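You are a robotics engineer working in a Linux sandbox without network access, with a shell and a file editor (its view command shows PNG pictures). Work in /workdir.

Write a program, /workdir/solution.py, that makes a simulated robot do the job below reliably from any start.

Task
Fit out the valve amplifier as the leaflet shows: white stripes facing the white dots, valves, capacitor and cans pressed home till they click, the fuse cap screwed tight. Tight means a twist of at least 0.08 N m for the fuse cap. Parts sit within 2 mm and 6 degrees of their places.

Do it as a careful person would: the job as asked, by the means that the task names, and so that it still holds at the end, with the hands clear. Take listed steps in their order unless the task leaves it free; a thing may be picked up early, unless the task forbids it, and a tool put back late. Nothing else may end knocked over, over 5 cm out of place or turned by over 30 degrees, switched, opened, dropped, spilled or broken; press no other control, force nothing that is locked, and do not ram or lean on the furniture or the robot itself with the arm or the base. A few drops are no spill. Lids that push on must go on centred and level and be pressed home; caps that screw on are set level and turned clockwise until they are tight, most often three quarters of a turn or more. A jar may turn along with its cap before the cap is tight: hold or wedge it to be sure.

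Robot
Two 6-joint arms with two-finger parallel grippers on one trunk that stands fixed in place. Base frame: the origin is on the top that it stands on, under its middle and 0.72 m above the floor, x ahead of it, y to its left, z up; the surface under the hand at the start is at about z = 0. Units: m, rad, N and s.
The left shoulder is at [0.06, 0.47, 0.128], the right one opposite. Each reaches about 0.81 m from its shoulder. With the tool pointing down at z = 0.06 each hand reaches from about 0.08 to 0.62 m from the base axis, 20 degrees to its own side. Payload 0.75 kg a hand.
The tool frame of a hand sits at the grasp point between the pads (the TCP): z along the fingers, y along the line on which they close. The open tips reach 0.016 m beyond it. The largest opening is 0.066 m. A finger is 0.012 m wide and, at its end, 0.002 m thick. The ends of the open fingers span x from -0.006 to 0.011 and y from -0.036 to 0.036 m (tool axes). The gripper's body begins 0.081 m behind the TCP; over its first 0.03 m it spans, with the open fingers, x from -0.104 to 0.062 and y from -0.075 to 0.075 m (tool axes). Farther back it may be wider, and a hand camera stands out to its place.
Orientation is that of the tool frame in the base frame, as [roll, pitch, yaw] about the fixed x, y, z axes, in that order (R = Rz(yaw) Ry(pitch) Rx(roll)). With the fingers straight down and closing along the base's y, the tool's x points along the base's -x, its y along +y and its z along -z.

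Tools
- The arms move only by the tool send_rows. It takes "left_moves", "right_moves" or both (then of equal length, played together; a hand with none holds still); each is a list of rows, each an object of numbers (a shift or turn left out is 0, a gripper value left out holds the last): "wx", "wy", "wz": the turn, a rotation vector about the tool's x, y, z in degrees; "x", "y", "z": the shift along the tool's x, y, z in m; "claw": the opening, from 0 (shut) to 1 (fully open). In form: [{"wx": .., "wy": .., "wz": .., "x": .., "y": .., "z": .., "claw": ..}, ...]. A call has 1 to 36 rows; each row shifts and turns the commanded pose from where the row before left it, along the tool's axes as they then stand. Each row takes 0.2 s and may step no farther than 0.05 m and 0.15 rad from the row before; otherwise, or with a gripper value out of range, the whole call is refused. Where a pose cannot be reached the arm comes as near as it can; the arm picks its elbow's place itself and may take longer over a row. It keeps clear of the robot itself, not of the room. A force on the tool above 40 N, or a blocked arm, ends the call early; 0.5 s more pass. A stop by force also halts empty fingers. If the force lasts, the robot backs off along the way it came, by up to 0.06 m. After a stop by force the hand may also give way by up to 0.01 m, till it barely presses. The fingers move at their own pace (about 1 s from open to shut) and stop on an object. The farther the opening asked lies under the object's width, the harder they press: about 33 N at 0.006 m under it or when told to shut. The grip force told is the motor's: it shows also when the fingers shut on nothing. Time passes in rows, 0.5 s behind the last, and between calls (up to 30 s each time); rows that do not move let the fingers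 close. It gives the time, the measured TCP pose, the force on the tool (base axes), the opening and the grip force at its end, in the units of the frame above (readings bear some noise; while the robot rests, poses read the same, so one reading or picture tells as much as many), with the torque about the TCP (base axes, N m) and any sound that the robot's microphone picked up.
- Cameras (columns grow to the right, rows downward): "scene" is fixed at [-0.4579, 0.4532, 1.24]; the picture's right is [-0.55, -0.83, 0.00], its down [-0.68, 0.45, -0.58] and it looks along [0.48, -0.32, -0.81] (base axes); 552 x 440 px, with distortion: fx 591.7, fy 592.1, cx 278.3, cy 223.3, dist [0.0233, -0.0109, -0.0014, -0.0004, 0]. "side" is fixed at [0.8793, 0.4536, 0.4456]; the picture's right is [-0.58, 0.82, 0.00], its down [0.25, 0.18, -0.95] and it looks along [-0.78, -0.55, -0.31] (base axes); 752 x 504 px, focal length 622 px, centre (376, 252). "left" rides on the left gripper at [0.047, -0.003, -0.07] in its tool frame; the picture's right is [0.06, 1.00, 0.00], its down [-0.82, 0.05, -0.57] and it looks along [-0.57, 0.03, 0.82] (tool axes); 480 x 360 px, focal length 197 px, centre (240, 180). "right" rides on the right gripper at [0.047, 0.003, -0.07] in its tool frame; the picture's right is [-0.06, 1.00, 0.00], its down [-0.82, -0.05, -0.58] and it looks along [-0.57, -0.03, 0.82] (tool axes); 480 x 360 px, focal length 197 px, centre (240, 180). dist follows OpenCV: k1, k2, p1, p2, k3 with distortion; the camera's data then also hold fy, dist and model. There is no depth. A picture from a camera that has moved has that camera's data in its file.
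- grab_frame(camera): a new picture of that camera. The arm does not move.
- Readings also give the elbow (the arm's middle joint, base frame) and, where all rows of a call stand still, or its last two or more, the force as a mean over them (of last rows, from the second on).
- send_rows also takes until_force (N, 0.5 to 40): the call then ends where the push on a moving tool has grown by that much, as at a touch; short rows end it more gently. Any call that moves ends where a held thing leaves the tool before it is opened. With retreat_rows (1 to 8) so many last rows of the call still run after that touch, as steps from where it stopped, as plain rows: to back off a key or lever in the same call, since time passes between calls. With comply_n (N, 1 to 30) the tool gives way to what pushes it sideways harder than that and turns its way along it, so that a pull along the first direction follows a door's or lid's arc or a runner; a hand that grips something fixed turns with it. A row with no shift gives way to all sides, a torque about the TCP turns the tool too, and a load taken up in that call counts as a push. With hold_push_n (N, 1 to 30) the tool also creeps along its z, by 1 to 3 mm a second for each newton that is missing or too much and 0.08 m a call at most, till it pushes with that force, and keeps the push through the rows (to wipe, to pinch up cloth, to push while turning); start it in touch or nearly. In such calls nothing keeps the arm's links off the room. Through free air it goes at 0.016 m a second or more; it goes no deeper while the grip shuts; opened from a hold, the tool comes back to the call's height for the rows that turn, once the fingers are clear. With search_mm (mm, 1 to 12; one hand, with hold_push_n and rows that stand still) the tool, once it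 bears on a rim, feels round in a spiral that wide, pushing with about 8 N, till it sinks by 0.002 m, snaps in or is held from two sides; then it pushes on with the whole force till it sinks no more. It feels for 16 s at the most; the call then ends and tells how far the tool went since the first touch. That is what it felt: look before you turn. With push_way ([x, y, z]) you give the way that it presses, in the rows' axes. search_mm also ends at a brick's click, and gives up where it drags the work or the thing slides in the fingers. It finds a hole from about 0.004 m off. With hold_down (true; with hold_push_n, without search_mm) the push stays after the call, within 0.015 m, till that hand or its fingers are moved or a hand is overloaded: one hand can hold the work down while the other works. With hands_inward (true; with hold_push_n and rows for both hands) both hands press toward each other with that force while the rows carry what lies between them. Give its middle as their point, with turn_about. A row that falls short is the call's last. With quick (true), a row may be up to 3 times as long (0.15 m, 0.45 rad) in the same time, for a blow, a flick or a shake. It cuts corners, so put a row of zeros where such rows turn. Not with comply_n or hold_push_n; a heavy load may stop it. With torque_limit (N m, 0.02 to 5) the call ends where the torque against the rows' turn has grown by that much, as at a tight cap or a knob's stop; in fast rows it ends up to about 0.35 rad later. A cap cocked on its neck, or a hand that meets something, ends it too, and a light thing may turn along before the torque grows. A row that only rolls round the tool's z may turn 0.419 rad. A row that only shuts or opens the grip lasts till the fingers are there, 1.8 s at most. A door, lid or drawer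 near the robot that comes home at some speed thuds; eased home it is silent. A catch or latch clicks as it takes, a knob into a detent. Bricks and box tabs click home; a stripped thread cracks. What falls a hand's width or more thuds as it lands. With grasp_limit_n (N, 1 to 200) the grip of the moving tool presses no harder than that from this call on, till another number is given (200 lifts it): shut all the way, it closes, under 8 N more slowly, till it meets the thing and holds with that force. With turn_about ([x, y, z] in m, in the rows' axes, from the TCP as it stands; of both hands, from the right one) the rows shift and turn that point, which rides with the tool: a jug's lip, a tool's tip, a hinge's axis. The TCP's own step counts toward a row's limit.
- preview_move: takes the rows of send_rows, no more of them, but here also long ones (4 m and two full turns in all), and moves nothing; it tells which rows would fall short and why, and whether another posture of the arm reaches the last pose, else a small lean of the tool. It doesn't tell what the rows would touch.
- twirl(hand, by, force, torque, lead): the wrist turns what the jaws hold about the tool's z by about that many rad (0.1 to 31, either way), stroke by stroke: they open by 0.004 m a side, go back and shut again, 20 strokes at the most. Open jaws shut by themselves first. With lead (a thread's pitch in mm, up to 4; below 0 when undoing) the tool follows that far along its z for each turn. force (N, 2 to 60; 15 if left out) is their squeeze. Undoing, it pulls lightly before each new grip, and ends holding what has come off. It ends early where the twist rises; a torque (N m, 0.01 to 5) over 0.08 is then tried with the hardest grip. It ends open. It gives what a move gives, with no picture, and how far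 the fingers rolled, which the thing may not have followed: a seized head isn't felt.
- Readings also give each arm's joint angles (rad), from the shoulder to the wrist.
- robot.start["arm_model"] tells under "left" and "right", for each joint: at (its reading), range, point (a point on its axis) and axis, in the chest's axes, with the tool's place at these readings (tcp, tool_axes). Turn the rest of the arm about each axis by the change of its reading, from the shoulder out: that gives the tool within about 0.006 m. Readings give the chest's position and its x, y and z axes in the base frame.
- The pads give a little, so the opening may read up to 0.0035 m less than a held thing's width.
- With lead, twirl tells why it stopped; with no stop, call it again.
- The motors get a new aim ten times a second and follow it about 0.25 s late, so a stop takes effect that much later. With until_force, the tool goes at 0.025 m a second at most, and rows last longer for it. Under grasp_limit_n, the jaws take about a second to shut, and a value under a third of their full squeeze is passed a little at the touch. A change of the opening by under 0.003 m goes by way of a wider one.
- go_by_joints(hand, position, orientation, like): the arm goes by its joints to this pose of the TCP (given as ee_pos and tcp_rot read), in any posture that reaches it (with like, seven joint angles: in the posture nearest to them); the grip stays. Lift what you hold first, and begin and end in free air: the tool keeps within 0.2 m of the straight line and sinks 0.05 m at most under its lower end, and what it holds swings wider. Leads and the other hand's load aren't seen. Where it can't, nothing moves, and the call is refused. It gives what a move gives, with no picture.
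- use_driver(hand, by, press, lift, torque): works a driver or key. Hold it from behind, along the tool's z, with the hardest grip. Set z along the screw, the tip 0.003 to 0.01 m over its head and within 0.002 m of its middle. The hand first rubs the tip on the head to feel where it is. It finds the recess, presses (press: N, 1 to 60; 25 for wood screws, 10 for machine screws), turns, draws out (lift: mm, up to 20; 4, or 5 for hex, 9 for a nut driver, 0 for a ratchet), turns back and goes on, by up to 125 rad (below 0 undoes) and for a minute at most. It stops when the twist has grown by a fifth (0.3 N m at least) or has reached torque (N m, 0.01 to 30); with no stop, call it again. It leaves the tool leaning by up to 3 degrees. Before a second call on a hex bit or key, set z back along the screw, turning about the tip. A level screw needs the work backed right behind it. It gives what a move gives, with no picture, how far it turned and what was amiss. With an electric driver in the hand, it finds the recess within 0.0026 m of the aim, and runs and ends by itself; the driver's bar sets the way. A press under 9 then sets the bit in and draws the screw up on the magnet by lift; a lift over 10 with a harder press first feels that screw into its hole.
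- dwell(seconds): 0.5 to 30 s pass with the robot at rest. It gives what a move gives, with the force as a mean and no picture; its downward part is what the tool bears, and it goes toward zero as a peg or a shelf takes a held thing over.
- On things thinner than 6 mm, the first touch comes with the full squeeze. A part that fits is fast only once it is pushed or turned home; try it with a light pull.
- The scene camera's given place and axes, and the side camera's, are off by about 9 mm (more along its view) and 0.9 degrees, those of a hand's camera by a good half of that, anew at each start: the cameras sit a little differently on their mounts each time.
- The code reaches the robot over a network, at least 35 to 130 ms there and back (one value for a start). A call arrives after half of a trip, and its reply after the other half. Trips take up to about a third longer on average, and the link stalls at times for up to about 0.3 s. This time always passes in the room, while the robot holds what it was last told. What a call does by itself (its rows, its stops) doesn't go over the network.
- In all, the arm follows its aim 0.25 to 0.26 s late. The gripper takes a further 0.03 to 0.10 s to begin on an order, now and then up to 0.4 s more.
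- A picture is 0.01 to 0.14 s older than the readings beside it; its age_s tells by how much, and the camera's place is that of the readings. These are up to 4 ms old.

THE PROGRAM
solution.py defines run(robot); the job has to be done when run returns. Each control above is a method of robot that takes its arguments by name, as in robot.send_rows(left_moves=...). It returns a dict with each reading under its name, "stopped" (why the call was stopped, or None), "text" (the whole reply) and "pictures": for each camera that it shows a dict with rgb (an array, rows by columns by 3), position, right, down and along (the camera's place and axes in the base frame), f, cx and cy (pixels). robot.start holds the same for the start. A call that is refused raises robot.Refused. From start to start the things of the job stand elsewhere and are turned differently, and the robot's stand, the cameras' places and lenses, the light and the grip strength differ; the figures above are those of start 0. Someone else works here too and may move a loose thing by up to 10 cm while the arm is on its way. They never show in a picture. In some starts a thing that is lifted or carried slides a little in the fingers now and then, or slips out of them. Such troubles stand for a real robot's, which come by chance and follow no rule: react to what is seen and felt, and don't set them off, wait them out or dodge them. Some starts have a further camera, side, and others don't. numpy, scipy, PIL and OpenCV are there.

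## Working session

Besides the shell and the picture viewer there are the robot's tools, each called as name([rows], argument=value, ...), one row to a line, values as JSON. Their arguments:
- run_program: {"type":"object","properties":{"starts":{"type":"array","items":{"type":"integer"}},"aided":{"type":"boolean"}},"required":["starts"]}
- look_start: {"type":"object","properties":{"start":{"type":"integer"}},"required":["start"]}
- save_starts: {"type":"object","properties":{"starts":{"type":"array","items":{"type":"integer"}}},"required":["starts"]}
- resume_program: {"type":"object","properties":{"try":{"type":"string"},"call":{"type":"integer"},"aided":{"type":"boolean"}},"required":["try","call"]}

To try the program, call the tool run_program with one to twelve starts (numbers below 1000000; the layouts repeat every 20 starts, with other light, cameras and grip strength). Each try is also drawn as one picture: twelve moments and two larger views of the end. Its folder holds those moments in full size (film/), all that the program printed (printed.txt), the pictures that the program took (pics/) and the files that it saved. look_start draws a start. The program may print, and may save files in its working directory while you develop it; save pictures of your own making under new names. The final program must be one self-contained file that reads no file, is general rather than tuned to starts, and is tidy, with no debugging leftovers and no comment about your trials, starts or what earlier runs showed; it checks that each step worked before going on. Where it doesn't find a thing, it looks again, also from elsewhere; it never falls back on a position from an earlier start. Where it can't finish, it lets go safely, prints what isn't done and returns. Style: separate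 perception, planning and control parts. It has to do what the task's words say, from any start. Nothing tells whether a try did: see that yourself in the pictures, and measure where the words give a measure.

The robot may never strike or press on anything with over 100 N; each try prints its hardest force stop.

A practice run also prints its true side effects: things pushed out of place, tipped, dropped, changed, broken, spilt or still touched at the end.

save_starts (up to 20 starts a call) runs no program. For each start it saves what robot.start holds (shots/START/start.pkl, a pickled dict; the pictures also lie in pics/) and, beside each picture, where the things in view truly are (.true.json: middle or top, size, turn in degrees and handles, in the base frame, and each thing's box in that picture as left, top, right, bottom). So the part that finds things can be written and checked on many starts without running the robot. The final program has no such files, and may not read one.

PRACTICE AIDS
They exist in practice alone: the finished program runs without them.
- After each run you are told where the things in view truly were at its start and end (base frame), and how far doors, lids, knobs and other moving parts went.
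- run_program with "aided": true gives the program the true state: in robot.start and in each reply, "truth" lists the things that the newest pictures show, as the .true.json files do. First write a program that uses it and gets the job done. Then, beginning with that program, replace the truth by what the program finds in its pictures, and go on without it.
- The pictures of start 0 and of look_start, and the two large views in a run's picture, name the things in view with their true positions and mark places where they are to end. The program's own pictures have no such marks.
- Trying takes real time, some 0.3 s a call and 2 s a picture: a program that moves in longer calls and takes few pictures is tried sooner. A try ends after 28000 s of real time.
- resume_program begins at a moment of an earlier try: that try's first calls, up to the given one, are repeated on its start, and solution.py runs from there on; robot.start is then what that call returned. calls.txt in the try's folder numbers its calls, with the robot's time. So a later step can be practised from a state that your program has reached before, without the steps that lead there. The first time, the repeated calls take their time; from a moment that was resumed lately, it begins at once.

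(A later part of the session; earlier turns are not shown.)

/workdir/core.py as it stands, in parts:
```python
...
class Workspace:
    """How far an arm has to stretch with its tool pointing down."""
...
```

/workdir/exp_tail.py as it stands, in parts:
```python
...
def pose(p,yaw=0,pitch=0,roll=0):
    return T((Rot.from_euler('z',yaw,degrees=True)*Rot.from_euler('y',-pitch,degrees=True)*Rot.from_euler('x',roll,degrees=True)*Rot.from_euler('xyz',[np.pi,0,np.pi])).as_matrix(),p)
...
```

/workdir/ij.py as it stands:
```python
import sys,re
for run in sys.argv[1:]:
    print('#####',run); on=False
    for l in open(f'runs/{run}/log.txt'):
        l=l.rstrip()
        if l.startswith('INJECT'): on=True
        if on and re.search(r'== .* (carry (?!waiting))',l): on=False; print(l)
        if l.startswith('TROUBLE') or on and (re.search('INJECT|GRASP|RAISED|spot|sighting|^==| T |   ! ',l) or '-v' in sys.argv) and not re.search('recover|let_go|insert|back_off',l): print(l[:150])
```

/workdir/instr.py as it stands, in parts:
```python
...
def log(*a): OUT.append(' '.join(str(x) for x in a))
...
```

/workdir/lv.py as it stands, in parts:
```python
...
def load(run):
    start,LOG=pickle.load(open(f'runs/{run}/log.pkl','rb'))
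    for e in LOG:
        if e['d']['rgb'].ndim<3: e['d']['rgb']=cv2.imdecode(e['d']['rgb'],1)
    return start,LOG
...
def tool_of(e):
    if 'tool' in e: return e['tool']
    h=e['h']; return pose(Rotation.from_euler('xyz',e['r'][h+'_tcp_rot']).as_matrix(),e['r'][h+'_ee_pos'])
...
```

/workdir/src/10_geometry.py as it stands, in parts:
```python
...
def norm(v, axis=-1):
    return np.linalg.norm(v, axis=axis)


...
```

```bash
cd /workdir && ls runs/037_start0 runs/037_start13 && ls -la runs/037_start*/log.* && grep -c lookouts src/70_hand.py && python3 ij.py 037_start13 | cut -c1-140 | grep -v "sighting ev [0-9] " | head -70
```

```text
runs/037_start0:
calls.txt
film.png
log.pkl
log.txt
printed.txt
solution.py

runs/037_start13:
calls.txt
film.png
log.pkl
log.txt
printed.txt
solution.py
-rw-r--r-- 1 agent agent 15596497 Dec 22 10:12 runs/037_start0/log.pkl
-rw-r--r-- 1 agent agent    16480 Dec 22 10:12 runs/037_start0/log.txt
-rw-r--r-- 1 agent agent 20469275 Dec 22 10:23 runs/037_start13/log.pkl
-rw-r--r-- 1 agent agent    19911 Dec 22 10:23 runs/037_start13/log.txt
-rw-r--r-- 1 agent agent 21766144 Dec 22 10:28 runs/037_start14/log.pkl
-rw-r--r-- 1 agent agent    24638 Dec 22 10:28 runs/037_start14/log.txt
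-rw-r--r-- 1 agent agent 26611337 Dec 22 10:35 runs/037_start18/log.pkl
-rw-r--r-- 1 agent agent    27333 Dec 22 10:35 runs/037_start18/log.txt
-rw-r--r-- 1 agent agent 20492687 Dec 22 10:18 runs/037_start5/log.pkl
-rw-r--r-- 1 agent agent    20932 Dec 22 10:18 runs/037_start5/log.txt
-rw-r--r-- 1 agent agent 24567733 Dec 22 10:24 runs/037_start8/log.pkl
-rw-r--r-- 1 agent agent    26695 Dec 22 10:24 runs/037_start8/log.txt
2
##### 037_start13
INJECT rectifier [0.284 0.24  0.131]
TROUBLE t93 slipped
== t94 left search rectifier
        T rectifier valve [0.288, 0.177, 0.02] yaw 35.0 tilt 99 (178 mm)
  [13] spot rectifier ext 33
  [14] spot rectifier ext 220
        sighting ev 41 sup 0.66 [0.283 0.179 0.014] large board fallen [ 0.49 -0.87  0.01]
        sighting ev 13 sup 0.48 [0.269 0.158 0.013] chassis fallen [-0.95 -0.29  0.11]
        sighting ev 11 sup 0.49 [0.241 0.085 0.068] chassis fallen [-0.03  1.    0.03]
        sighting ev 11 sup 0.47 [0.242 0.031 0.069] chassis fallen [-0.06  1.    0.01]
  [15] spot rectifier ext 33
        sighting ev 38 sup 0.62 [0.29  0.173 0.015] large board fallen [ 0.41 -0.91 -0.04]
== t133 left gather rectifier
      GRASP 8 room 2
        T rectifier valve [0.304, 0.188, 0.063] yaw 45.0 tilt 100 (47 mm)
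TROUBLE t179 the rectifier doesn't sit in the fingers as it did
== t183 left lay_down None
== t198 left search rectifier
        T rectifier valve [0.36, 0.054, 0.018] yaw 14.0 tilt 87 (152 mm)
  [19] spot rectifier ext 220
        sighting ev 21 sup 0.49 [0.36  0.051 0.013] chassis fallen [ 0.19 -0.98  0.05]
        sighting ev 12 sup 0.46 [0.356 0.104 0.013] chassis fallen [-0.17  0.98 -0.09]
  [20] spot rectifier ext 33
  [21] spot rectifier ext 33
  [22] spot rectifier ext 33
        sighting ev 10 sup 0.78 [ 0.264 -0.072  0.069] chassis fallen [-0.12 -0.99  0.  ]
  [23] spot rectifier ext 220
        sighting ev 47 sup 0.66 [0.356 0.04  0.013] chassis fallen [ 0.18 -0.98  0.04]
  [24] spot rectifier ext 33
        sighting ev 32 sup 0.55 [0.361 0.053 0.016] chassis fallen [ 0.16 -0.99 -0.01]
== t271 right gather rectifier
TROUBLE t287 the rectifier isn't in the fingers
== t288 right search rectifier
  [27] spot rectifier ext 220
        sighting ev 54 sup 0.68 [0.362 0.045 0.018] chassis fallen [ 0.26 -0.96  0.07]
        sighting ev 26 sup 0.63 [0.348 0.096 0.016] chassis fallen [-0.27  0.96 -0.07]
  [28] spot rectifier ext 33
        sighting ev 58 sup 0.70 [0.362 0.044 0.017] chassis fallen [ 0.25 -0.96  0.08]
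== t314 right gather rectifier
TROUBLE t333 the rectifier isn't in the fingers
== t334 right search rectifier
  [31] spot rectifier ext 220
        sighting ev 53 sup 0.67 [0.364 0.046 0.018] chassis fallen [ 0.25 -0.96  0.08]
        sighting ev 27 sup 0.62 [0.349 0.098 0.017] chassis fallen [-0.25  0.96 -0.08]
  [32] spot rectifier ext 33
        sighting ev 54 sup 0.67 [0.364 0.047 0.023] chassis fallen [ 0.25 -0.97  0.07]
== t366 right gather rectifier
TROUBLE t390 the rectifier isn't in the fingers
== t390 right search rectifier
  [35] spot rectifier ext 220
        sighting ev 44 sup 0.64 [0.363 0.044 0.018] chassis fallen [ 0.25 -0.96  0.08]
        sighting ev 28 sup 0.52 [0.363 0.046 0.014] chassis fallen [ 0.28 -0.96 -0.02]
  [36] spot rectifier ext 33
        sighting ev 45 sup 0.65 [0.364 0.046 0.019] chassis fallen [ 0.25 -0.97  0.08]
== t423 right gather rectifier
TROUBLE t446 the rectifier isn't in the fingers
== t446 right search rectifier
  [39] spot rectifier ext 220
        sighting ev 43 sup 0.64 [0.362 0.044 0.018] chassis fallen [ 0.26 -0.96  0.06]
  [40] spot rectifier ext 33
        sighting ev 48 sup 0.67 [0.363 0.044 0.018] chassis fallen [ 0.25 -0.96  0.08]
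== t479 right gather rectifier
TROUBLE t504 the rectifier isn't in the fingers
== t504 right search rectifier
  [43] spot rectifier ext 220
        sighting ev 43 sup 0.64 [0.363 0.044 0.018] chassis fallen [ 0.25 -0.96  0.07]
        sighting ev 11 sup 0.47 [0.365 0.03  0.048] chassis upright [0. 0. 1.]
        sighting ev 10 sup 0.50 [0.341 0.086 0.018] chassis fallen [ 0.41 -0.91 -0.02]
  [44] spot rectifier ext 33
```

```bash
cd /workdir && grep -n "132 N" -B22 -A12 runs/037_start0/log.txt | grep -v "step" | cut -c1-260
```

```text
235-  [52] t577 chassis 0.73/317 mm [-0.2 -0.5  0.2] deg [-0.  0.  0.]
236-      output valve stands 0.54/172 mm [-0.1  0.4  0.2] deg [ 0.  -0.8  0. ]
237-TROUBLE t587 the output valve isn't in the fingers
238-== t587 left recover None
239-== t588 left search output valve
240-  [53] t589 chassis 0.73/286 mm [0.2 0.5 0.2] deg [0.1 0.  0. ]
241-  [53] spot output valve ext 220
242-        sighting ev 28 sup 0.51 [ 0.351 -0.078  0.018] chassis fallen [ 0.12  0.99 -0.  ]
243-        sighting ev 19 sup 0.46 [ 0.352 -0.071  0.019] chassis fallen [-0.12 -0.98  0.16]
244-        sighting ev 12 sup 0.80 [0.251 0.071 0.074] chassis fallen [ 1.    0.09 -0.04]
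245-        sighting ev 7 sup 0.69 [0.258 0.074 0.076] chassis fallen [-0.97 -0.25  0.07]
246-  [54] t620 chassis 0.54/280 mm [ 1.2 -0.3  0.8] deg [ 0.  -0.1  0.1]
247-  [54] spot output valve ext 30
248-        sighting ev 24 sup 0.51 [ 0.356 -0.086  0.018] chassis fallen [ 0.13  0.99 -0.09]
249-        sighting ev 17 sup 0.46 [ 0.356 -0.072  0.02 ] chassis fallen [-0.16 -0.91  0.38]
250-== t628 right gather output valve
251-  [55] t632 chassis 0.75/153 mm [0.5 1.5 0.9] deg [0.3 1.1 0.9]
252-      output valve stands 0.60/148 mm [4.3 5.2 7.1] deg [-1.4 -3.6 -0. ]
253-  [56] t638 chassis 0.61/106 mm [-2.2 -1.9 -0.1] deg [-0.4 -0.4 -0.3]
254-      output valve stands 0.72/82 mm [ 0.8 -1.4  1. ] deg [-0.6  0.7 -0. ]
255-TROUBLE t647 the output valve isn't in the fingers
256-== t647 right recover None
257:   ! t649 right stopped in row 2 (left hand): the force on the tool passed its limit at 132 N (the readings are from after the stop) (hand on the other arm) heard: None F [2.8, 4.5, 6.1] Tz 0.06 w 0.0 p [0.3666, -0.125, 0.131]
258:TROUBLE t649 stopped in row 2 (left hand): the force on the tool passed its limit at 132 N (the readings are from after the stop) (hand on the other arm); the commanded pose is now the measured one
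259-== t649 right recover None
260-   ! t651 right stopped in row 4 (left hand): the force on the tool passed its limit at 56 N (the readings are from after the stop) (hand on the other arm) heard: None F [-4.9, -7.1, -5.0] Tz -0.1 w 0.0 p [0.3659, -0.1315, 0.1339]
261-TROUBLE t651 stopped in row 4 (left hand): the force on the tool passed its limit at 56 N (the readings are from after the stop) (hand on the other arm); the commanded pose is now the measured one
262-== t651 right recover None
```

```bash
cd /workdir && python3 - <<'E'
from lv import *
for run,ks in (('037_start0',range(36,57)),('037_start13',range(15,31))):
  s,L=load(run); print(run)
  for k in ks:
    e=L[k]; h=e['h']; o='left' if h=='right' else 'right'; print(k,h,e['tag'],e['r'][h+'_ee_pos'],np.round(e['r'][h+'_tcp_rot'],2),np.round(e['r'][h+'_joint angles'],2)[[0,1,3,4,5,6]],'other',e['r'][o+'_ee_pos'])
E
python3 ij.py 037_start0 | cut -c1-140 | grep -v "sighting\|spot" | head -40;  grep -n "TROUBLE\|^==" runs/037_start0/log.txt | sed -n 18,60p | cut -c1-100
```

```text
037_start0
36 left gather [0.2781, 0.2188, 0.0984] [-3.1  -0.06 -1.72] [ 0.84 -0.03  2.06  0.02  1.04  2.26] other [0.2504, -0.2979, 0.2091]
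37 left gather [0.2748, 0.227, 0.0584] [-3.12 -0.16 -1.76] [ 0.77 -0.01  2.2   0.16  0.85  2.06] other [0.2504, -0.2979, 0.2091]
38 left gather [0.274, 0.228, 0.0919] [-3.12 -0.17 -1.74] [ 0.77 -0.08  2.14  0.16  0.97  2.08] other [0.2502, -0.298, 0.2086]
39 left search [0.3238, 0.036, 0.2367] [-3.09 -0.28 -3.06] [0.92 0.82 0.27 0.32 2.14 1.17] other [0.2502, -0.298, 0.2085]
40 left search [0.3581, 0.0221, 0.1336] [ 3.12 -0.    3.13] [ 0.99  0.72  0.8  -0.01  1.65  0.97] other [0.2502, -0.2979, 0.2085]
41 right gather [0.3587, 0.0355, 0.143] [ 3.13 -0.11  1.48] [1.02 0.97 0.29 0.04 1.78 2.69] other [0.2488, 0.3026, 0.2124]
42 right gather [0.3717, 0.0567, 0.0614] [ 3.13 -0.15  1.42] [1.02 0.99 0.53 0.04 1.48 2.74] other [0.2485, 0.3029, 0.2123]
43 right gather [0.3676, 0.053, 0.0914] [ 3.12 -0.14  1.42] [1.03 0.99 0.43 0.03 1.59 2.76] other [0.2478, 0.3043, 0.2126]
44 right offer [0.3667, 0.0515, 0.0967] [ 3.11 -0.11  1.54] [1.03 1.05 0.29 0.03 1.69 2.63] other [0.2478, 0.3043, 0.2127]
45 right search [0.3176, -0.0959, 0.2409] [ 3.04 -0.3  -3.11] [0.84 0.44 0.94 0.3  1.88 0.9 ] other [0.2476, 0.3045, 0.2132]
46 right search [0.3531, -0.0657, 0.1435] [3.11 0.02 3.14] [ 0.94  0.49  1.16 -0.    1.46  0.95] other [0.2476, 0.3047, 0.2134]
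47 left gather [0.331, -0.0272, 0.1699] [-3.1  -0.03 -1.92] [ 1.07  0.94  0.25 -0.    1.9   2.29] other [0.2473, -0.2966, 0.2046]
48 left gather [0.3319, -0.0344, 0.1333] [-3.12 -0.01 -1.88] [ 1.08  0.96  0.34 -0.01  1.82  2.33] other [0.2469, -0.2969, 0.2046]
49 left search [0.3306, -0.0359, 0.1502] [-3.1  -0.03 -1.9 ] [1.08 0.96 0.28 0.   1.85 2.32] other [0.2465, -0.2973, 0.2047]
50 left search [0.3306, -0.0363, 0.1486] [-3.1  -0.03 -1.97] [1.08 0.97 0.26 0.   1.86 2.25] other [0.2459, -0.2977, 0.2053]
51 left gather [0.3311, -0.0374, 0.1421] [-3.11 -0.03 -1.97] [1.08 1.   0.22 0.   1.88 2.25] other [0.2459, -0.2978, 0.2055]
52 left gather [0.3317, -0.0394, 0.1433] [-3.1  -0.04 -1.95] [1.08 0.97 0.29 0.   1.83 2.27] other [0.2459, -0.2978, 0.2055]
53 left search [0.3311, -0.0393, 0.1385] [-3.11 -0.03 -1.94] [ 1.08  1.01  0.22 -0.    1.87  2.28] other [0.2458, -0.2978, 0.2056]
54 left search [0.3309, -0.0406, 0.1396] [-3.1  -0.03 -1.96] [ 1.08  0.97  0.3  -0.    1.82  2.26] other [0.2458, -0.2979, 0.2057]
55 right gather [0.3282, -0.1525, 0.1605] [-3.12 -0.04 -2.11] [ 0.88  0.23  1.49 -0.03  1.46 -0.15] other [0.3295, -0.038, 0.1364]
56 right gather [0.3656, -0.1268, 0.1319] [-3.1   0.06 -2.  ] [ 0.85  0.32  1.46 -0.03  1.29 -0.28] other [0.3454, -0.0251, 0.1315]
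037_start13
15 left search [0.2838, 0.1788, 0.1363] [ 3.12  0.04 -3.14] [ 0.94  0.06  1.8  -0.05  1.27  0.96] other [0.2478, -0.3027, 0.2113]
16 left gather [0.3222, 0.1835, 0.0984] [-2.8  -0.02  2.  ] [ 0.68  0.28  1.68  0.3   1.37 -0.55] other [0.2478, -0.3027, 0.2113]
17 left gather [0.3018, 0.1855, 0.0465] [-2.77  0.    2.1 ] [ 0.68  0.29  1.87  0.39  1.14 -0.55] other [0.2478, -0.3027, 0.2113]
18 left gather [0.3069, 0.1868, 0.0595] [-2.77 -0.02  2.06] [ 0.68  0.29  1.81  0.36  1.23 -0.55] other [0.2478, -0.3027, 0.2113]
19 left search [0.3886, 0.046, 0.1068] [-2.78 -0.01  1.59] [ 0.82  1.07  0.26  0.3   2.05 -0.62] other [0.2478, -0.3027, 0.2114]
20 left search [0.3885, 0.0469, 0.1054] [-2.77 -0.01  1.59] [ 0.81  1.08  0.25  0.3   2.06 -0.62] other [0.2478, -0.3027, 0.2114]
21 left search [0.3873, 0.0482, 0.1067] [-2.76 -0.02  1.59] [ 0.81  1.08  0.23  0.3   2.08 -0.62] other [0.2478, -0.3027, 0.2114]
22 left search [0.3864, 0.0492, 0.1084] [-2.76 -0.02  1.59] [ 0.81  1.09  0.22  0.3   2.09 -0.61] other [0.2478, -0.3027, 0.2114]
23 left search [0.2367, 0.0622, 0.2367] [ 3.13 -0.28 -3.14] [1.06 0.41 0.99 0.25 1.88 1.12] other [0.2478, -0.3027, 0.2114]
24 left search [0.3538, 0.0423, 0.1518] [-3.12  0.08 -3.14] [ 0.99  0.55  1.03 -0.05  1.5   1.  ] other [0.2478, -0.3027, 0.2114]
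25 right gather [0.3357, 0.0054, 0.1699] [-3.1  -0.01  2.11] [1.04 0.94 0.25 0.03 1.98 2.08] other [0.252, 0.3, 0.2047]
26 right gather [0.336, 0.0171, 0.1416] [-3.1   0.01  2.04] [1.05 0.98 0.26 0.02 1.93 2.15] other [0.2518, 0.3004, 0.2046]
27 right search [0.3339, 0.0168, 0.1445] [-3.1   0.01  2.03] [1.05 1.   0.22 0.01 1.96 2.17] other [0.2512, 0.301, 0.2047]
28 right search [0.3336, 0.0182, 0.1417] [-3.1   0.01  2.1 ] [1.06 1.01 0.2  0.01 1.96 2.1 ] other [0.2509, 0.3014, 0.2048]
29 right gather [0.3333, 0.0172, 0.146] [-3.11  0.01  2.1 ] [1.06 1.   0.21 0.01 1.96 2.1 ] other [0.2508, 0.3015, 0.2049]
30 right gather [0.3339, 0.0211, 0.1241] [-3.09  0.03  2.07] [1.06 1.03 0.23 0.   1.94 2.14] other [0.2508, 0.3015, 0.205]
##### 037_start0
INJECT rectifier [0.272 0.301 0.138]
   ! t88 left  heard: thud F [-2.8, 2.1, -1.8] Tz -0.01 w 44.4 p [0.2737, 0.3035, 0.2116]
TROUBLE t91 slipped
== t93 left search rectifier
        T rectifier valve [0.4, 0.298, 0.018] yaw 20.0 tilt 87 (153 mm)
        T output valve [0.271, 0.194, 0.036] yaw 177.0 tilt 82 (51 mm)
== t133 left gather rectifier
        T rectifier valve [0.398, 0.302, 0.069] yaw 20.0 tilt 87 (51 mm)
TROUBLE t168 the rectifier doesn't sit in the fingers as it did
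== t173 left offer None
        T rectifier valve [0.262, -0.023, 0.236] yaw -66.0 tilt 48 (390 mm)
== t177 right accept rectifier
== t200 right carry waiting rectifier
        T rectifier valve [0.178, -0.028, 0.13] yaw -124.0 tilt 2 (135 mm)
        T rectifier valve [0.175, -0.028, 0.116] yaw -98.0 tilt 1 (14 mm)
        T rectifier valve [0.175, -0.025, 0.105] yaw -99.0 tilt 0 (11 mm)
== t227 left pick rectifier
        T rectifier valve [0.176, -0.027, 0.16] yaw -99.0 tilt 1 (55 mm)
== t244 left carry rectifier
TROUBLE t272 the output valve isn't where it was
TROUBLE t438 the output valve doesn't sit in the fingers as it did
TROUBLE t444 the output valve doesn't sit in the fingers as it did
TROUBLE t528 the output valve isn't in the fingers
TROUBLE t587 the output valve isn't in the fingers
TROUBLE t647 the output valve isn't in the fingers
TROUBLE t649 stopped in row 2 (left hand): the force on the tool passed its limit at 132 N (the readings are from after the stop) (hand on t
TROUBLE t651 stopped in row 4 (left hand): the force on the tool passed its limit at 56 N (the readings are from after the stop) (hand on th
137:== t268 left pick output valve
140:TROUBLE t272 the output valve isn't where it was
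141:== t272 left recover None
142:== t275 left search output valve
157:== t313 left gather output valve
166:== t346 left lay_down None
169:== t357 left back_off None
170:== t361 left search output valve
183:== t405 right gather output valve
191:TROUBLE t438 the output valve doesn't sit in the fingers as it did
192:== t438 right recover None
193:== t442 right offer None
197:TROUBLE t444 the output valve doesn't sit in the fingers as it did
198:== t444 right recover None
199:== t448 right lay_down None
202:== t464 right back_off None
203:== t467 right search output valve
214:== t514 left gather output valve
219:TROUBLE t528 the output valve isn't in the fingers
220:== t528 left recover None
221:== t529 left search output valve
232:== t562 left gather output valve
237:TROUBLE t587 the output valve isn't in the fingers
238:== t587 left recover None
239:== t588 left search output valve
250:== t628 right gather output valve
255:TROUBLE t647 the output valve isn't in the fingers
256:== t647 right recover None
258:TROUBLE t649 stopped in row 2 (left hand): the force on the tool passed its limit at 132 N (the 
259:== t649 right recover None
261:TROUBLE t651 stopped in row 4 (left hand): the force on the tool passed its limit at 56 N (the r
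262:== t651 right recover None
```

```bash
cd /workdir && for r in 14 18 5 0 8 13; do echo "## $r"; grep -B9 "doesn't sit" runs/037_start$r/log.txt | grep -v "step\|foot" | cut -c1-130 | grep "held\|TROUBLE\|\[.*\] t"; done; ls shots | head -30; ls shots/0 shots/0/pics
```

```text
## 14
      rectifier held 0.30/111 mm [1.6 0.2 0.3] deg [-0.  -0.7 -0. ]
      rectifier held 0.35/134 mm [-3.8  0.8  5.3] deg [-0.  -5.9  0.3]
TROUBLE t185 the rectifier doesn't sit in the fingers as it did
## 18
  [21] t224 large board 0.71/411 mm [-1.9  2.6  1.7] deg [ 0.7  0.4 -0.2]
  [22] t227 large board 0.70/333 mm [-0.3  0.2 -0. ] deg [-0.1 -0.1  0.2]
      rectifier held 0.41/114 mm [ 2.6 -1.   0.5] deg [ 0.  -1.5  0. ]
      rectifier held 0.44/118 mm [-2.7 -0.3  0.9] deg [ 0.   2.8 -0.1]
TROUBLE t250 the rectifier doesn't sit in the fingers as it did
## 5
  [53] t505 chassis 1.00/4 mm [ 0.6 -2.1 -0.7] deg [-0.1  0.1 -0.2]
  [54] t509 chassis 0.00/0 mm [-0. -0.  0.] deg [-0. -0. -0.]
      output valve held 0.35/109 mm [-1.6 -0.8  0.2] deg [ 0.  -1.2  0. ]
      output valve held 0.42/66 mm [-27.    0.4  -3.8] deg [-0.  23.1  0.1]
TROUBLE t535 the output valve doesn't sit in the fingers as it did
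      output valve held 0.42/112 mm [-1.4 -0.8  1. ] deg [ 0.  -3.4  0. ]
      output valve held 0.33/124 mm [10.1 -1.4 -1.8] deg [ 0.  12.  -0.5]
TROUBLE t545 the output valve doesn't sit in the fingers as it did
## 0
  [16] t143 large board 0.68/184 mm [-0.9  1.   1.6] deg [ 0.  -0.  -0.4]
  [17] t146 large board 0.79/113 mm [-0.2 -0.  -0.4] deg [-0.1  0.1 -0.1]
      rectifier held 0.41/102 mm [-2.4 -0.1  1.6] deg [0.  2.9 0. ]
      rectifier held 0.40/102 mm [-17.    0.2   0.1] deg [0.  4.  0.1]
TROUBLE t168 the rectifier doesn't sit in the fingers as it did
  [41] t410 chassis 0.62/201 mm [-16.    6.3   8.8] deg [1.  2.3 0.2]
  [42] t413 chassis 0.00/0 mm [ 0. -0. -0.] deg [-0.  0. -0.]
      output valve held 0.40/112 mm [-0.6  0.4 -0. ] deg [-0.  -0.8 -0. ]
      output valve held 0.39/116 mm [-10.2   0.8   0.3] deg [-0.  -5.   0.3]
TROUBLE t438 the output valve doesn't sit in the fingers as it did
      output valve held 0.38/112 mm [-0.1  0.4  0.1] deg [-0.  -1.2 -0. ]
      output valve held 0.37/115 mm [-10.7   0.6   0.3] deg [-0.  -3.7  0.2]
TROUBLE t444 the output valve doesn't sit in the fingers as it did
## 8
  [51] t508 large board 0.75/386 mm [ 3.  -0.9 -1.1] deg [-0.5 -1.1  0.5]
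  [52] t512 large board 0.70/318 mm [ 0.4 -1.5  0.1] deg [-0.1  0.3  0.5]
      output valve held 0.30/111 mm [-1.2  0.7  0.9] deg [ 0.7  1.9 -0. ]
      output valve held 0.31/137 mm [11.1 -3.3 -2. ] deg [2.4 6.5 0.2]
TROUBLE t533 the output valve doesn't sit in the fingers as it did
      output valve held 0.39/111 mm [-1.5  0.8  1.1] deg [-0.5 -1.4 -0. ]
      output valve held 0.41/118 mm [-7.8  3.2  0.7] deg [-1.8 -4.9  0.1]
TROUBLE t542 the output valve doesn't sit in the fingers as it did
## 13
  [16] t146 large board 0.73/101 mm [-5.9 -2.9 -6.2] deg [-0.8 -0.8  0.4]
  [17] t149 large board 0.51/73 mm [ 1.  -1.3  1.2] deg [ 0.3 -0.2 -0.3]
      rectifier held 0.21/132 mm [ 2.4 -1.1  0.8] deg [-0.5 -1.2  0. ]
      rectifier held 0.33/137 mm [ 3.  -1.4  1.8] deg [-1.3 -2.9 -0. ]
TROUBLE t179 the rectifier doesn't sit in the fingers as it did
0
1
10
11
12
13
14
15
16
17
18
19
2
3
4
5
6
7
8
9
shots/0:
pics
start.pkl

shots/0/pics:
000_left.json
000_left.png
000_left.true.json
000_right.json
000_right.png
000_right.true.json
000_scene.json
000_scene.png
000_scene.true.json
000_side.json
000_side.png
000_side.true.json
```

```bash
cd /workdir && cat > mv2.py <<'E'
import sys,subprocess,cv2,numpy as np
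ims=[]
for a in sys.argv[2:]:
    r,k=a.split(':'); subprocess.run(['python3','lv.py',r,*k.split(','),'-c','99','-s','1.3','--crop','120','30','360','300','-o','/tmp/x.png']); im=cv2.imread('/tmp/x.png'); n=len(k.split(','))
    for p in np.hsplit(im,n): p=p.copy(); cv2.putText(p,r[9:],(60,14),0,0.5,(0,255,255),1); ims.append(p)
c=int(sys.argv[1])
while len(ims)%c: ims.append(ims[0]*0)
cv2.imwrite('v/a.png',np.vstack([np.hstack(ims[i:i+c]) for i in range(0,len(ims),c)]))
E
grep -B14 "doesn't sit" runs/037_start14/log.txt | grep "\] t\|GRASP" | cut -c1-60; python3 mv2.py 5 037_start18:22,23 037_start5:54,55,56 037_start0:17,18,42,43 037_start8:52,53,54 037_start13:17,18
```

```text
      GRASP 12 room 37
  [16] t150 large board 0.80/377 mm [0.9 1.2 0.4] deg [-0.  
  [17] t153 large board 0.71/295 mm [ 0.3 -0.2 -0.1] deg [-0
```

View /workdir/v/a.png

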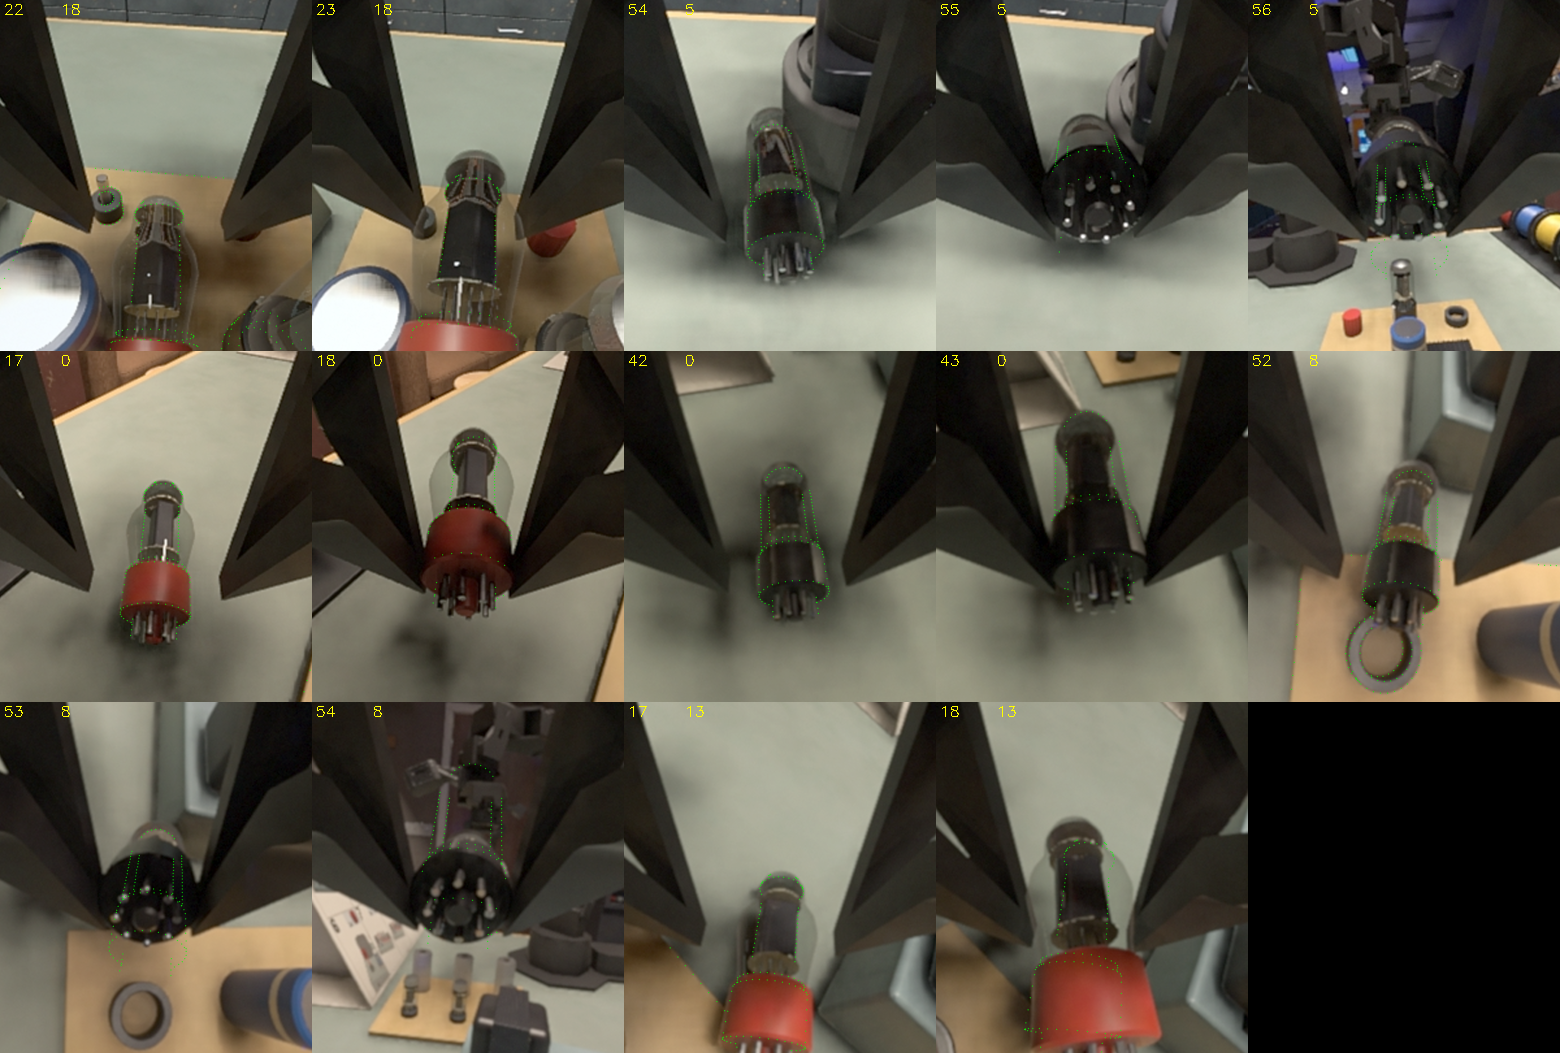

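```bash
cd /workdir && python3 - <<'E'
from lv import *
import glob
def st(W,T): return norm(T[:3,3]-W.hand*T[:3,2]-W.shoulder)/W.length
for run,ks in (('037_start0',range(39,55)),('037_start13',range(19,31))):
    s,L=load(run); print(run,[ '%.3f'%st(Workspace(s,L[k]['h']),pose(Rotation.from_euler('xyz',L[k]['r'][L[k]['h']+'_tcp_rot']).as_matrix(),L[k]['r'][L[k]['h']+'_ee_pos'])) for k in ks])
    print('  lev',[ '%.3f'%st(Workspace(s,L[k]['h']),tool_of(L[k])) for k in ks])
for f in sorted(glob.glob('runs/02[6-9]*/log.pkl')):
    s,L=pickle.load(open(f,'rb'))
    v=[(st(Workspace(s,e['h']),pose(Rotation.from_euler('xyz',e['r'][e['h']+'_tcp_rot']).as_matrix(),e['r'][e['h']+'_ee_pos'])),st(Workspace(s,e['h']),e['tool']),e['tag'],e['h']) for e in L]
    m=max(v,key=lambda x:x[0]); print(f.split('/')[1],int(f.split('/')[1][9:])%20,'%.3f %.3f'%(m[0],max(x[1] for x in v)),m[2:],end=' | ')
ims=[cv2.resize(cv2.imread(f'shots/{k}/pics/000_scene.png'),None,fx=.62,fy=.62,interpolation=cv2.INTER_AREA) for k in range(20)]
cv2.imwrite('v/a.png',np.vstack([np.hstack(ims[i:i+5]) for i in range(0,20,5)]))
E
```

```text
037_start0 ['1.000', '0.956', '0.998', '0.986', '0.993', '0.999', '0.932', '0.886', '1.000', '0.998', '1.000', '1.000', '1.001', '0.999', '1.000', '0.999']
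  lev ['1.009', '0.967', '1.024', '1.012', '1.019', '1.025', '0.940', '0.896', '1.011', '1.008', '1.010', '1.008', '1.009', '1.008', '1.009', '1.008']
037_start13 ['0.999', '1.000', '1.000', '1.000', '0.922', '0.913', '0.999', '0.999', '1.000', '1.000', '1.000', '1.000']
  lev ['1.010', '1.010', '1.010', '1.009', '0.930', '0.928', '0.988', '0.986', '0.987', '0.987', '0.987', '0.986']
026_start451728 8 0.945 0.948 (None, 'right') | 026_start614321 1 0.944 0.947 (None, 'right') | 026_start904664 4 0.990 0.987 (None, 'left') | 027_start451728 8 0.944 0.947 (None, 'right') | 027_start9001 1 0.945 0.948 (None, 'right') | 027_start904664 4 0.990 0.988 (None, 'left') | 028_start3 3 0.961 0.962 ('carry', 'left') | 028_start8 8 0.964 0.967 ('carry', 'left') | 029_start100040 0 0.967 0.975 ('carry', 'left') | 029_start110229 9 1.000 0.996 ('carry', 'left') | 029_start200061 1 0.999 0.997 ('carry', 'left') | 029_start210250 10 0.993 1.000 (None, 'left') | 029_start300082 2 1.000 1.003 (None, 'left') | 029_start310271 11 0.980 0.972 ('carry', 'left') | 029_start400103 3 0.953 0.957 ('carry', 'left') | 029_start500124 4 0.991 0.987 (None, 'left') | 029_start600145 5 0.997 0.994 (None, 'left') | 029_start700166 6 0.989 0.992 ('carry', 'left') | 029_start800187 7 0.954 0.952 ('carry', 'left') | 029_start900208 8 0.968 0.970 ('carry', 'left') | 
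```

View /workdir/v/a.png

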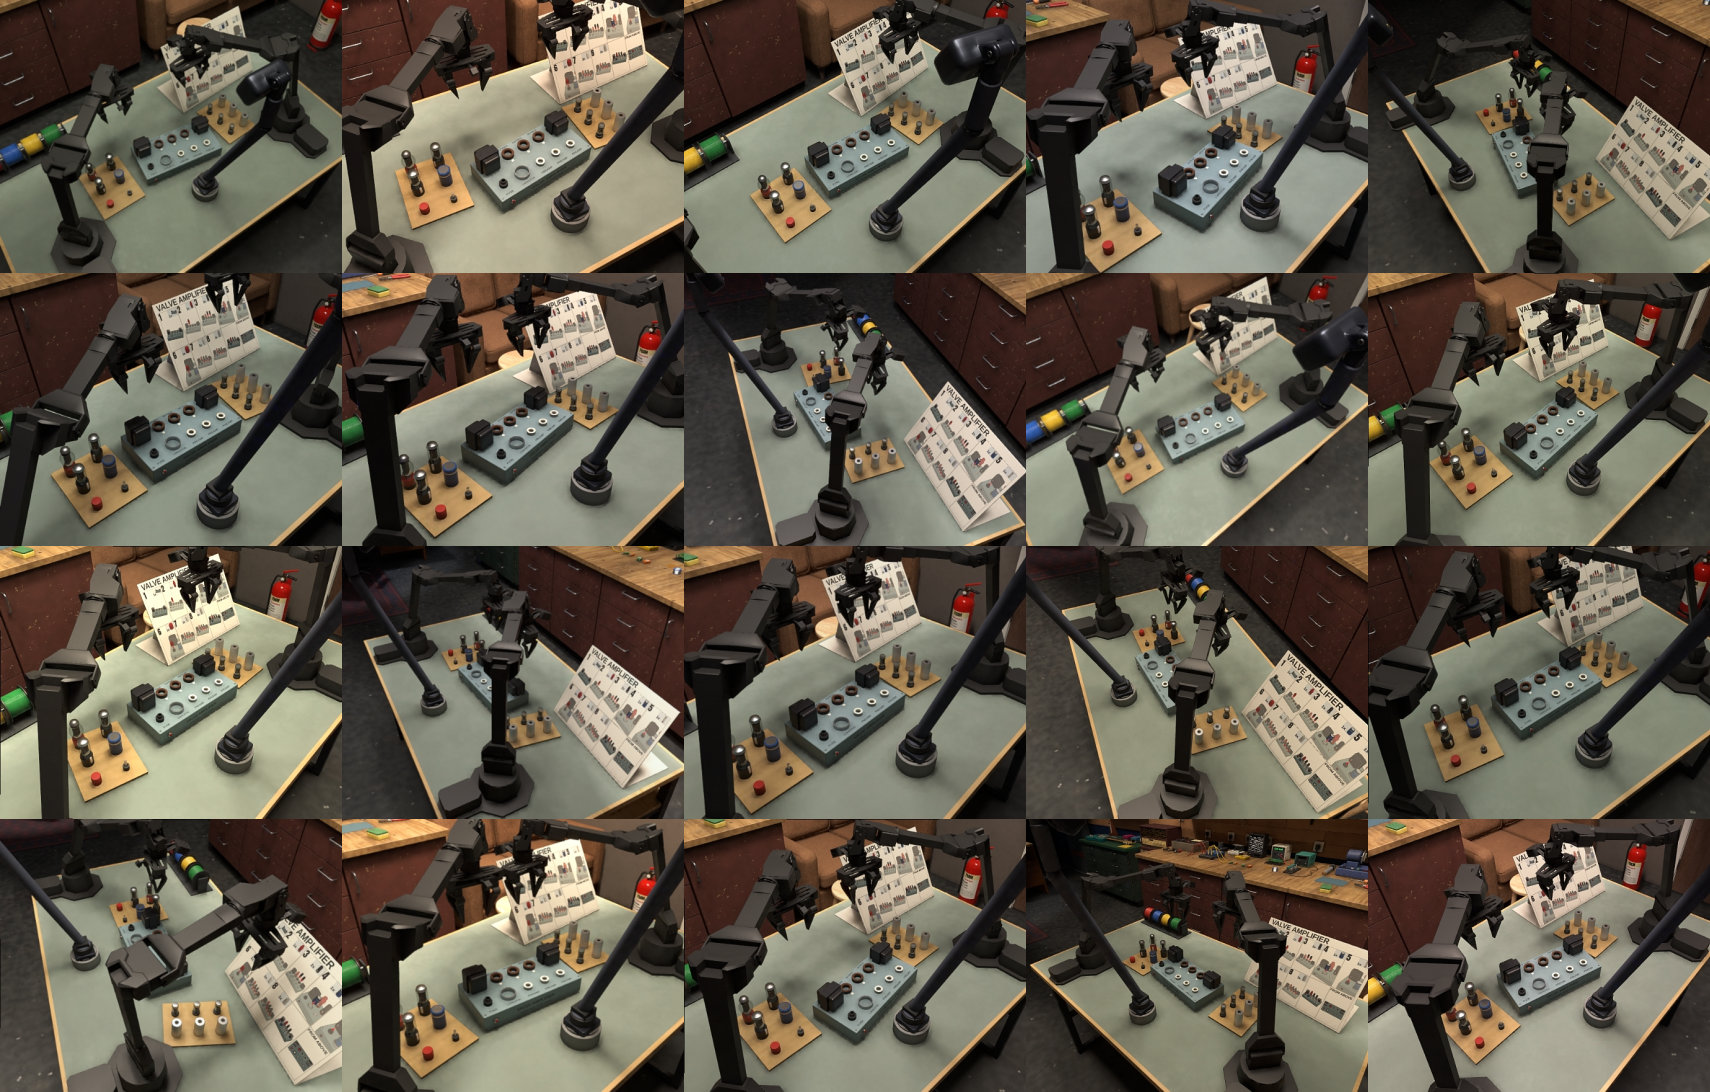

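```bash
cd /workdir && cat > rs.py <<'E'
from lv import *
import glob
def st(W,T): return norm(T[:3,3]-W.hand*T[:3,2]-W.shoulder)/W.length
for f in sorted(sum([glob.glob(f'runs/{p}/log.pkl') for p in sys.argv[1:]],[])):
    try: s,L=pickle.load(open(f,'rb'))
    except Exception as x: print(f,x); continue
    m={}
    for e in L:
        raw=pose(Rotation.from_euler('xyz',e['r'][e['h']+'_tcp_rot']).as_matrix(),e['r'][e['h']+'_ee_pos']); W=Workspace(s,e['h'])
        v=st(W,raw),norm(raw[:3,3]+(0,0,W.hand)-W.shoulder)/W.length; k=(e['h'][0],e['tag'])
        if v>m.get(k,(0,)): m[k]=v
    print('%-16s %2d'%(f.split('/')[1],int(f.split('/')[1][9:])%20),'  '.join('%s %s %.3f(%.3f)'%(*k,*v) for k,v in m.items() if v[0]>0.955))
E
python3 rs.py '019*' '02[0-9]*'
```

```text
019_start10002    2 l None 0.998(0.955)
019_start11005    5 l None 0.998(0.956)  l carry 0.964(0.964)
019_start120003   3 
019_start130007   7 l carry 0.958(0.966)
019_start140009   9 l None 0.956(0.922)  l carry 0.999(0.993)
019_start250010  10 l None 0.992(0.954)
019_start360012  12 l carry 0.960(0.962)
019_start7019    19 
019_start8000     0 l carry 0.999(1.004)
019_start9001     1 l carry 1.000(0.994)
020_start7019    19 
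021_start9001     1 
022_start193697  17 l carry 0.997(0.979)
022_start264811  11 l None 0.972(0.928)  l carry 0.989(0.989)
022_start305740   0 l carry 0.972(0.977)
022_start372054  14 
022_start428578  18 l carry 0.970(0.951)  l insert 0.959(0.919)
022_start488226   6 l None 0.965(0.920)  l carry 0.987(0.991)
022_start547216  16 l carry 1.000(1.008)
022_start650973  13 
022_start731604   4 l None 0.986(0.944)
022_start809135  15 l None 0.980(0.943)  l carry 0.975(0.973)
022_start915348   8 l carry 0.968(0.981)
022_start976419  19 
024_start451728   8 l carry 0.970(0.985)
024_start614321   1 l carry 0.999(0.994)
025_start135222   2 l None 0.998(0.956)  l carry 0.955(0.965)
025_start172233  13 
025_start289559  19 
025_start327675  15 l None 0.982(0.943)  l carry 0.971(0.973)
025_start408001   1 l carry 0.999(0.994)
025_start513117  17 l carry 0.993(0.981)
025_start677443   3 
025_start694454  14 l carry 0.994(0.989)
025_start761780   0 l carry 0.969(0.976)
025_start850896  16 l carry 0.999(1.010)
025_start904664   4 l None 0.989(0.949)  l search 0.964(0.933)
025_start946338  18 l carry 0.966(0.950)
026_start451728   8 
026_start614321   1 
026_start904664   4 l None 0.990(0.950)
027_start451728   8 
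027_start9001     1 
027_start904664   4 l None 0.990(0.949)
028_start3        3 l carry 0.961(0.965)
028_start8        8 l carry 0.964(0.980)
029_start100040   0 l carry 0.967(0.976)
029_start110229   9 l None 0.959(0.924)  l carry 1.000(0.995)
029_start200061   1 l carry 0.999(0.996)
029_start210250  10 l None 0.993(0.953)
029_start300082   2 l None 1.000(0.960)  l search 0.963(0.918)
029_start310271  11 l None 0.969(0.924)  l carry 0.980(0.979)
029_start400103   3 
029_start500124   4 l None 0.991(0.950)
029_start600145   5 l None 0.997(0.958)  l carry 0.957(0.962)
029_start700166   6 l None 0.958(0.915)  l carry 0.989(0.992)
029_start800187   7 
029_start900208   8 l carry 0.968(0.982)
```

```bash
cd /workdir && for r in 14 18 8; do python3 ij.py 037_start$r | cut -c1-215 | grep -v "sighting\|spot\|TROUBLE.*stopped\|search" | sed 's/(the readings are from after the stop)//; s/the force on the tool passed its limit//' | head -48; done
```

```text
##### 037_start14
INJECT rectifier [0.307 0.241 0.141]
TROUBLE t90 slipped
        T rectifier valve [0.234, 0.294, 0.028] yaw 74.0 tilt 87 (118 mm)
== t136 left gather rectifier
      GRASP 12 room 37
        T output valve [0.31, 0.238, 0.056] yaw -151.0 tilt 0 (4 mm)
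        T output valve [0.278, 0.38, 0.022] yaw -32.0 tilt 102 (73 mm)
        T large valve board [0.247, 0.286, 0.012] yaw -96.0 tilt 0 (4 mm)
        T ceramic fuse [0.175, 0.253, 0.025] yaw -95.0 tilt 0 (3 mm)
        T fuse cap [0.184, 0.332, 0.022] yaw -96.0 tilt 0 (3 mm)
        T rectifier valve [0.238, 0.292, 0.078] yaw 76.0 tilt 86 (50 mm)
        T smoothing capacitor [0.245, 0.247, 0.038] yaw -100.0 tilt 0 (5 mm)
TROUBLE t185 the rectifier doesn't sit in the fingers as it did
== t190 left lay_down None
        T rectifier valve [0.401, 0.042, 0.018] yaw -177.0 tilt 87 (304 mm)
== t244 right gather rectifier
TROUBLE t261 the rectifier isn't in the fingers
TROUBLE t391 the large board can't be found
== t447 left gather rectifier
        T output valve [0.287, 0.388, 0.074] yaw -34.0 tilt 102 (53 mm)
== t484 left offer None
        T output valve [0.264, -0.019, 0.238] yaw 131.0 tilt 44 (439 mm)
== t491 right accept rectifier
TROUBLE t506 the rectifier isn't in the fingers
== t514 left offer None
        T output valve [0.261, -0.024, 0.242] yaw 130.0 tilt 43 (7 mm)
== t515 right accept rectifier
TROUBLE t534 the rectifier isn't in the fingers
== t541 left lay_down None
   ! t548 left stopped in row 3 (left hand):  at 43 N  heard: None F [1.4,
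== t552 left lay_down None
   ! t558 left stopped in row 3 (left hand):  at 45 N  heard: None F [5.7,
== t562 left lay_down None
   ! t568 left stopped in row 3 (left hand):  at 50 N  heard: None F [0.5,
== t571 left lay_down None
   ! t577 left stopped in row 3 (left hand):  at 41 N  heard: None F [6.1,
== t581 left lay_down None
   ! t587 left stopped in row 3 (left hand):  at 40 N  heard: None F [5.6,
== t593 left lay_down None
== t606 left pick output valve
        T output valve [0.457, 0.059, 0.016] yaw 1.0 tilt 91 (310 mm)
        T rectifier valve [0.403, 0.037, 0.018] yaw 178.0 tilt 87 (5 mm)
        T output valve [0.311, 0.239, 0.104] yaw -151.0 tilt 0 (48 mm)
INJECT output valve [0.303 0.168 0.143]
   ! t633 left  heard: thud F [-0.5, -1.0, 0.1] Tz 0.04 w 35.6 p [0.3018, 0.167, 0.2141]
TROUBLE t636 slipped
        T output valve [0.26, 0.205, 0.025] yaw -96.0 tilt 92 (100 mm)
##### 037_start18
INJECT rectifier [0.321 0.26  0.144]
TROUBLE t94 slipped
        T rectifier valve [0.244, 0.273, 0.027] yaw -92.0 tilt 87 (127 mm)
== t138 left gather rectifier
      GRASP 12 room 27
   ! t166 left stopped in row 4 (left hand): the held thing left the tool heard: None F [1.3, 0.1, 2.4] Tz -0.02 w 0.1 p [0.2265, 0.289, 0.072]
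== t212 left gather rectifier
      GRASP 12 room 26
        T rectifier valve [0.246, 0.273, 0.077] yaw -92.0 tilt 87 (50 mm)
TROUBLE t250 the rectifier doesn't sit in the fingers as it did
== t254 left lay_down None
   ! t281 right stopped in row 12 (left hand): the arm was blocked heard: None F [7.0, 11.5, 4.4] Tz 0.08 w 66.1 p [0.3079, -0.0529, 0.2214]
        T rectifier valve [0.404, 0.045, 0.018] yaw -25.0 tilt 87 (284 mm)
== t309 right gather rectifier
TROUBLE t329 the rectifier isn't in the fingers
== t362 right gather rectifier
TROUBLE t385 the rectifier isn't in the fingers
== t418 right gather rectifier
TROUBLE t441 the rectifier isn't in the fingers
== t474 right gather rectifier
TROUBLE t500 the rectifier isn't in the fingers
== t503 left pick output valve
TROUBLE t504 the output valve isn't where it was
== t574 right gather output valve
TROUBLE t596 the output valve isn't in the fingers
TROUBLE t1036 the large board can't be found
== t1050 left pick output valve
        T output valve [0.328, 0.241, 0.107] yaw -145.0 tilt 1 (51 mm)
INJECT output valve [0.322 0.2   0.128]
   ! t1076 left  heard: thud F [-3.9, 5.1, -3.0] Tz -0.01 w 35.5 p [0.3222, 0.1989, 0.2001]
TROUBLE t1079 slipped
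        T output valve [0.316, 0.184, 0.046] yaw -148.0 tilt 0 (84 mm)
      RAISED 8
   ! t1188 left stopped in row 8 (left hand):  at 40 N  heard: None F [-3.
        T amplifier chassis [0.242, 0.015, 0.058] yaw -95.0 tilt 0 (10 mm)
== t1232 right gather output valve
TROUBLE t1254 the output valve isn't in the fingers
== t1342 right gather output valve
TROUBLE t1365 the output valve isn't in the fingers
== t1396 right gather output valve
TROUBLE t1417 the output valve isn't in the fingers
##### 037_start8
INJECT rectifier [0.32  0.306 0.143]
   ! t93 left  heard: thud F [-1.6, 0.6, -1.7] Tz 0.05 w 44.1 p [0.321, 0.3071, 0.2165]
TROUBLE t96 slipped
        T rectifier valve [0.44, 0.29, 0.018] yaw 21.0 tilt 87 (147 mm)
        T output valve [0.309, 0.196, 0.022] yaw 151.0 tilt 103 (61 mm)
== t310 left gather rectifier
        T rectifier valve [0.438, 0.294, 0.068] yaw 22.0 tilt 87 (50 mm)
== t344 left offer None
        T rectifier valve [0.258, -0.029, 0.228] yaw -33.0 tilt 47 (403 mm)
== t349 right accept rectifier
== t370 right carry waiting rectifier
        T rectifier valve [0.185, -0.017, 0.136] yaw -97.0 tilt 2 (118 mm)
        T rectifier valve [0.176, -0.021, 0.113] yaw -100.0 tilt 0 (25 mm)
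        T rectifier valve [0.178, -0.018, 0.105] yaw -99.0 tilt 0 (9 mm)
== t400 left pick rectifier
        T rectifier valve [0.179, -0.018, 0.154] yaw -98.0 tilt 0 (49 mm)
== t417 left carry rectifier
TROUBLE t446 the output valve isn't where it was
TROUBLE t533 the output valve doesn't sit in the fingers as it did
TROUBLE t542 the output valve doesn't sit in the fingers as it did
TROUBLE t674 the output valve isn't in the fingers
TROUBLE t736 the output valve isn't in the fingers
TROUBLE t827 the output valve isn't in the fingers
TROUBLE t856 the output valve isn't in the fingers
INJECT output valve [0.322 0.248 0.18 ]
   ! t1057 left  heard: thud F [1.3, -0.6, -3.5] Tz -0.02 w 35.7 p [0.3189, 0.2481, 0.253]
TROUBLE t1060 slipped
        T output valve [0.261, 0.333, 0.056] yaw -69.0 tilt 0 (3 mm)
        T output valve [0.282, 0.28, 0.027] yaw 47.0 tilt 96 (95 mm)
```

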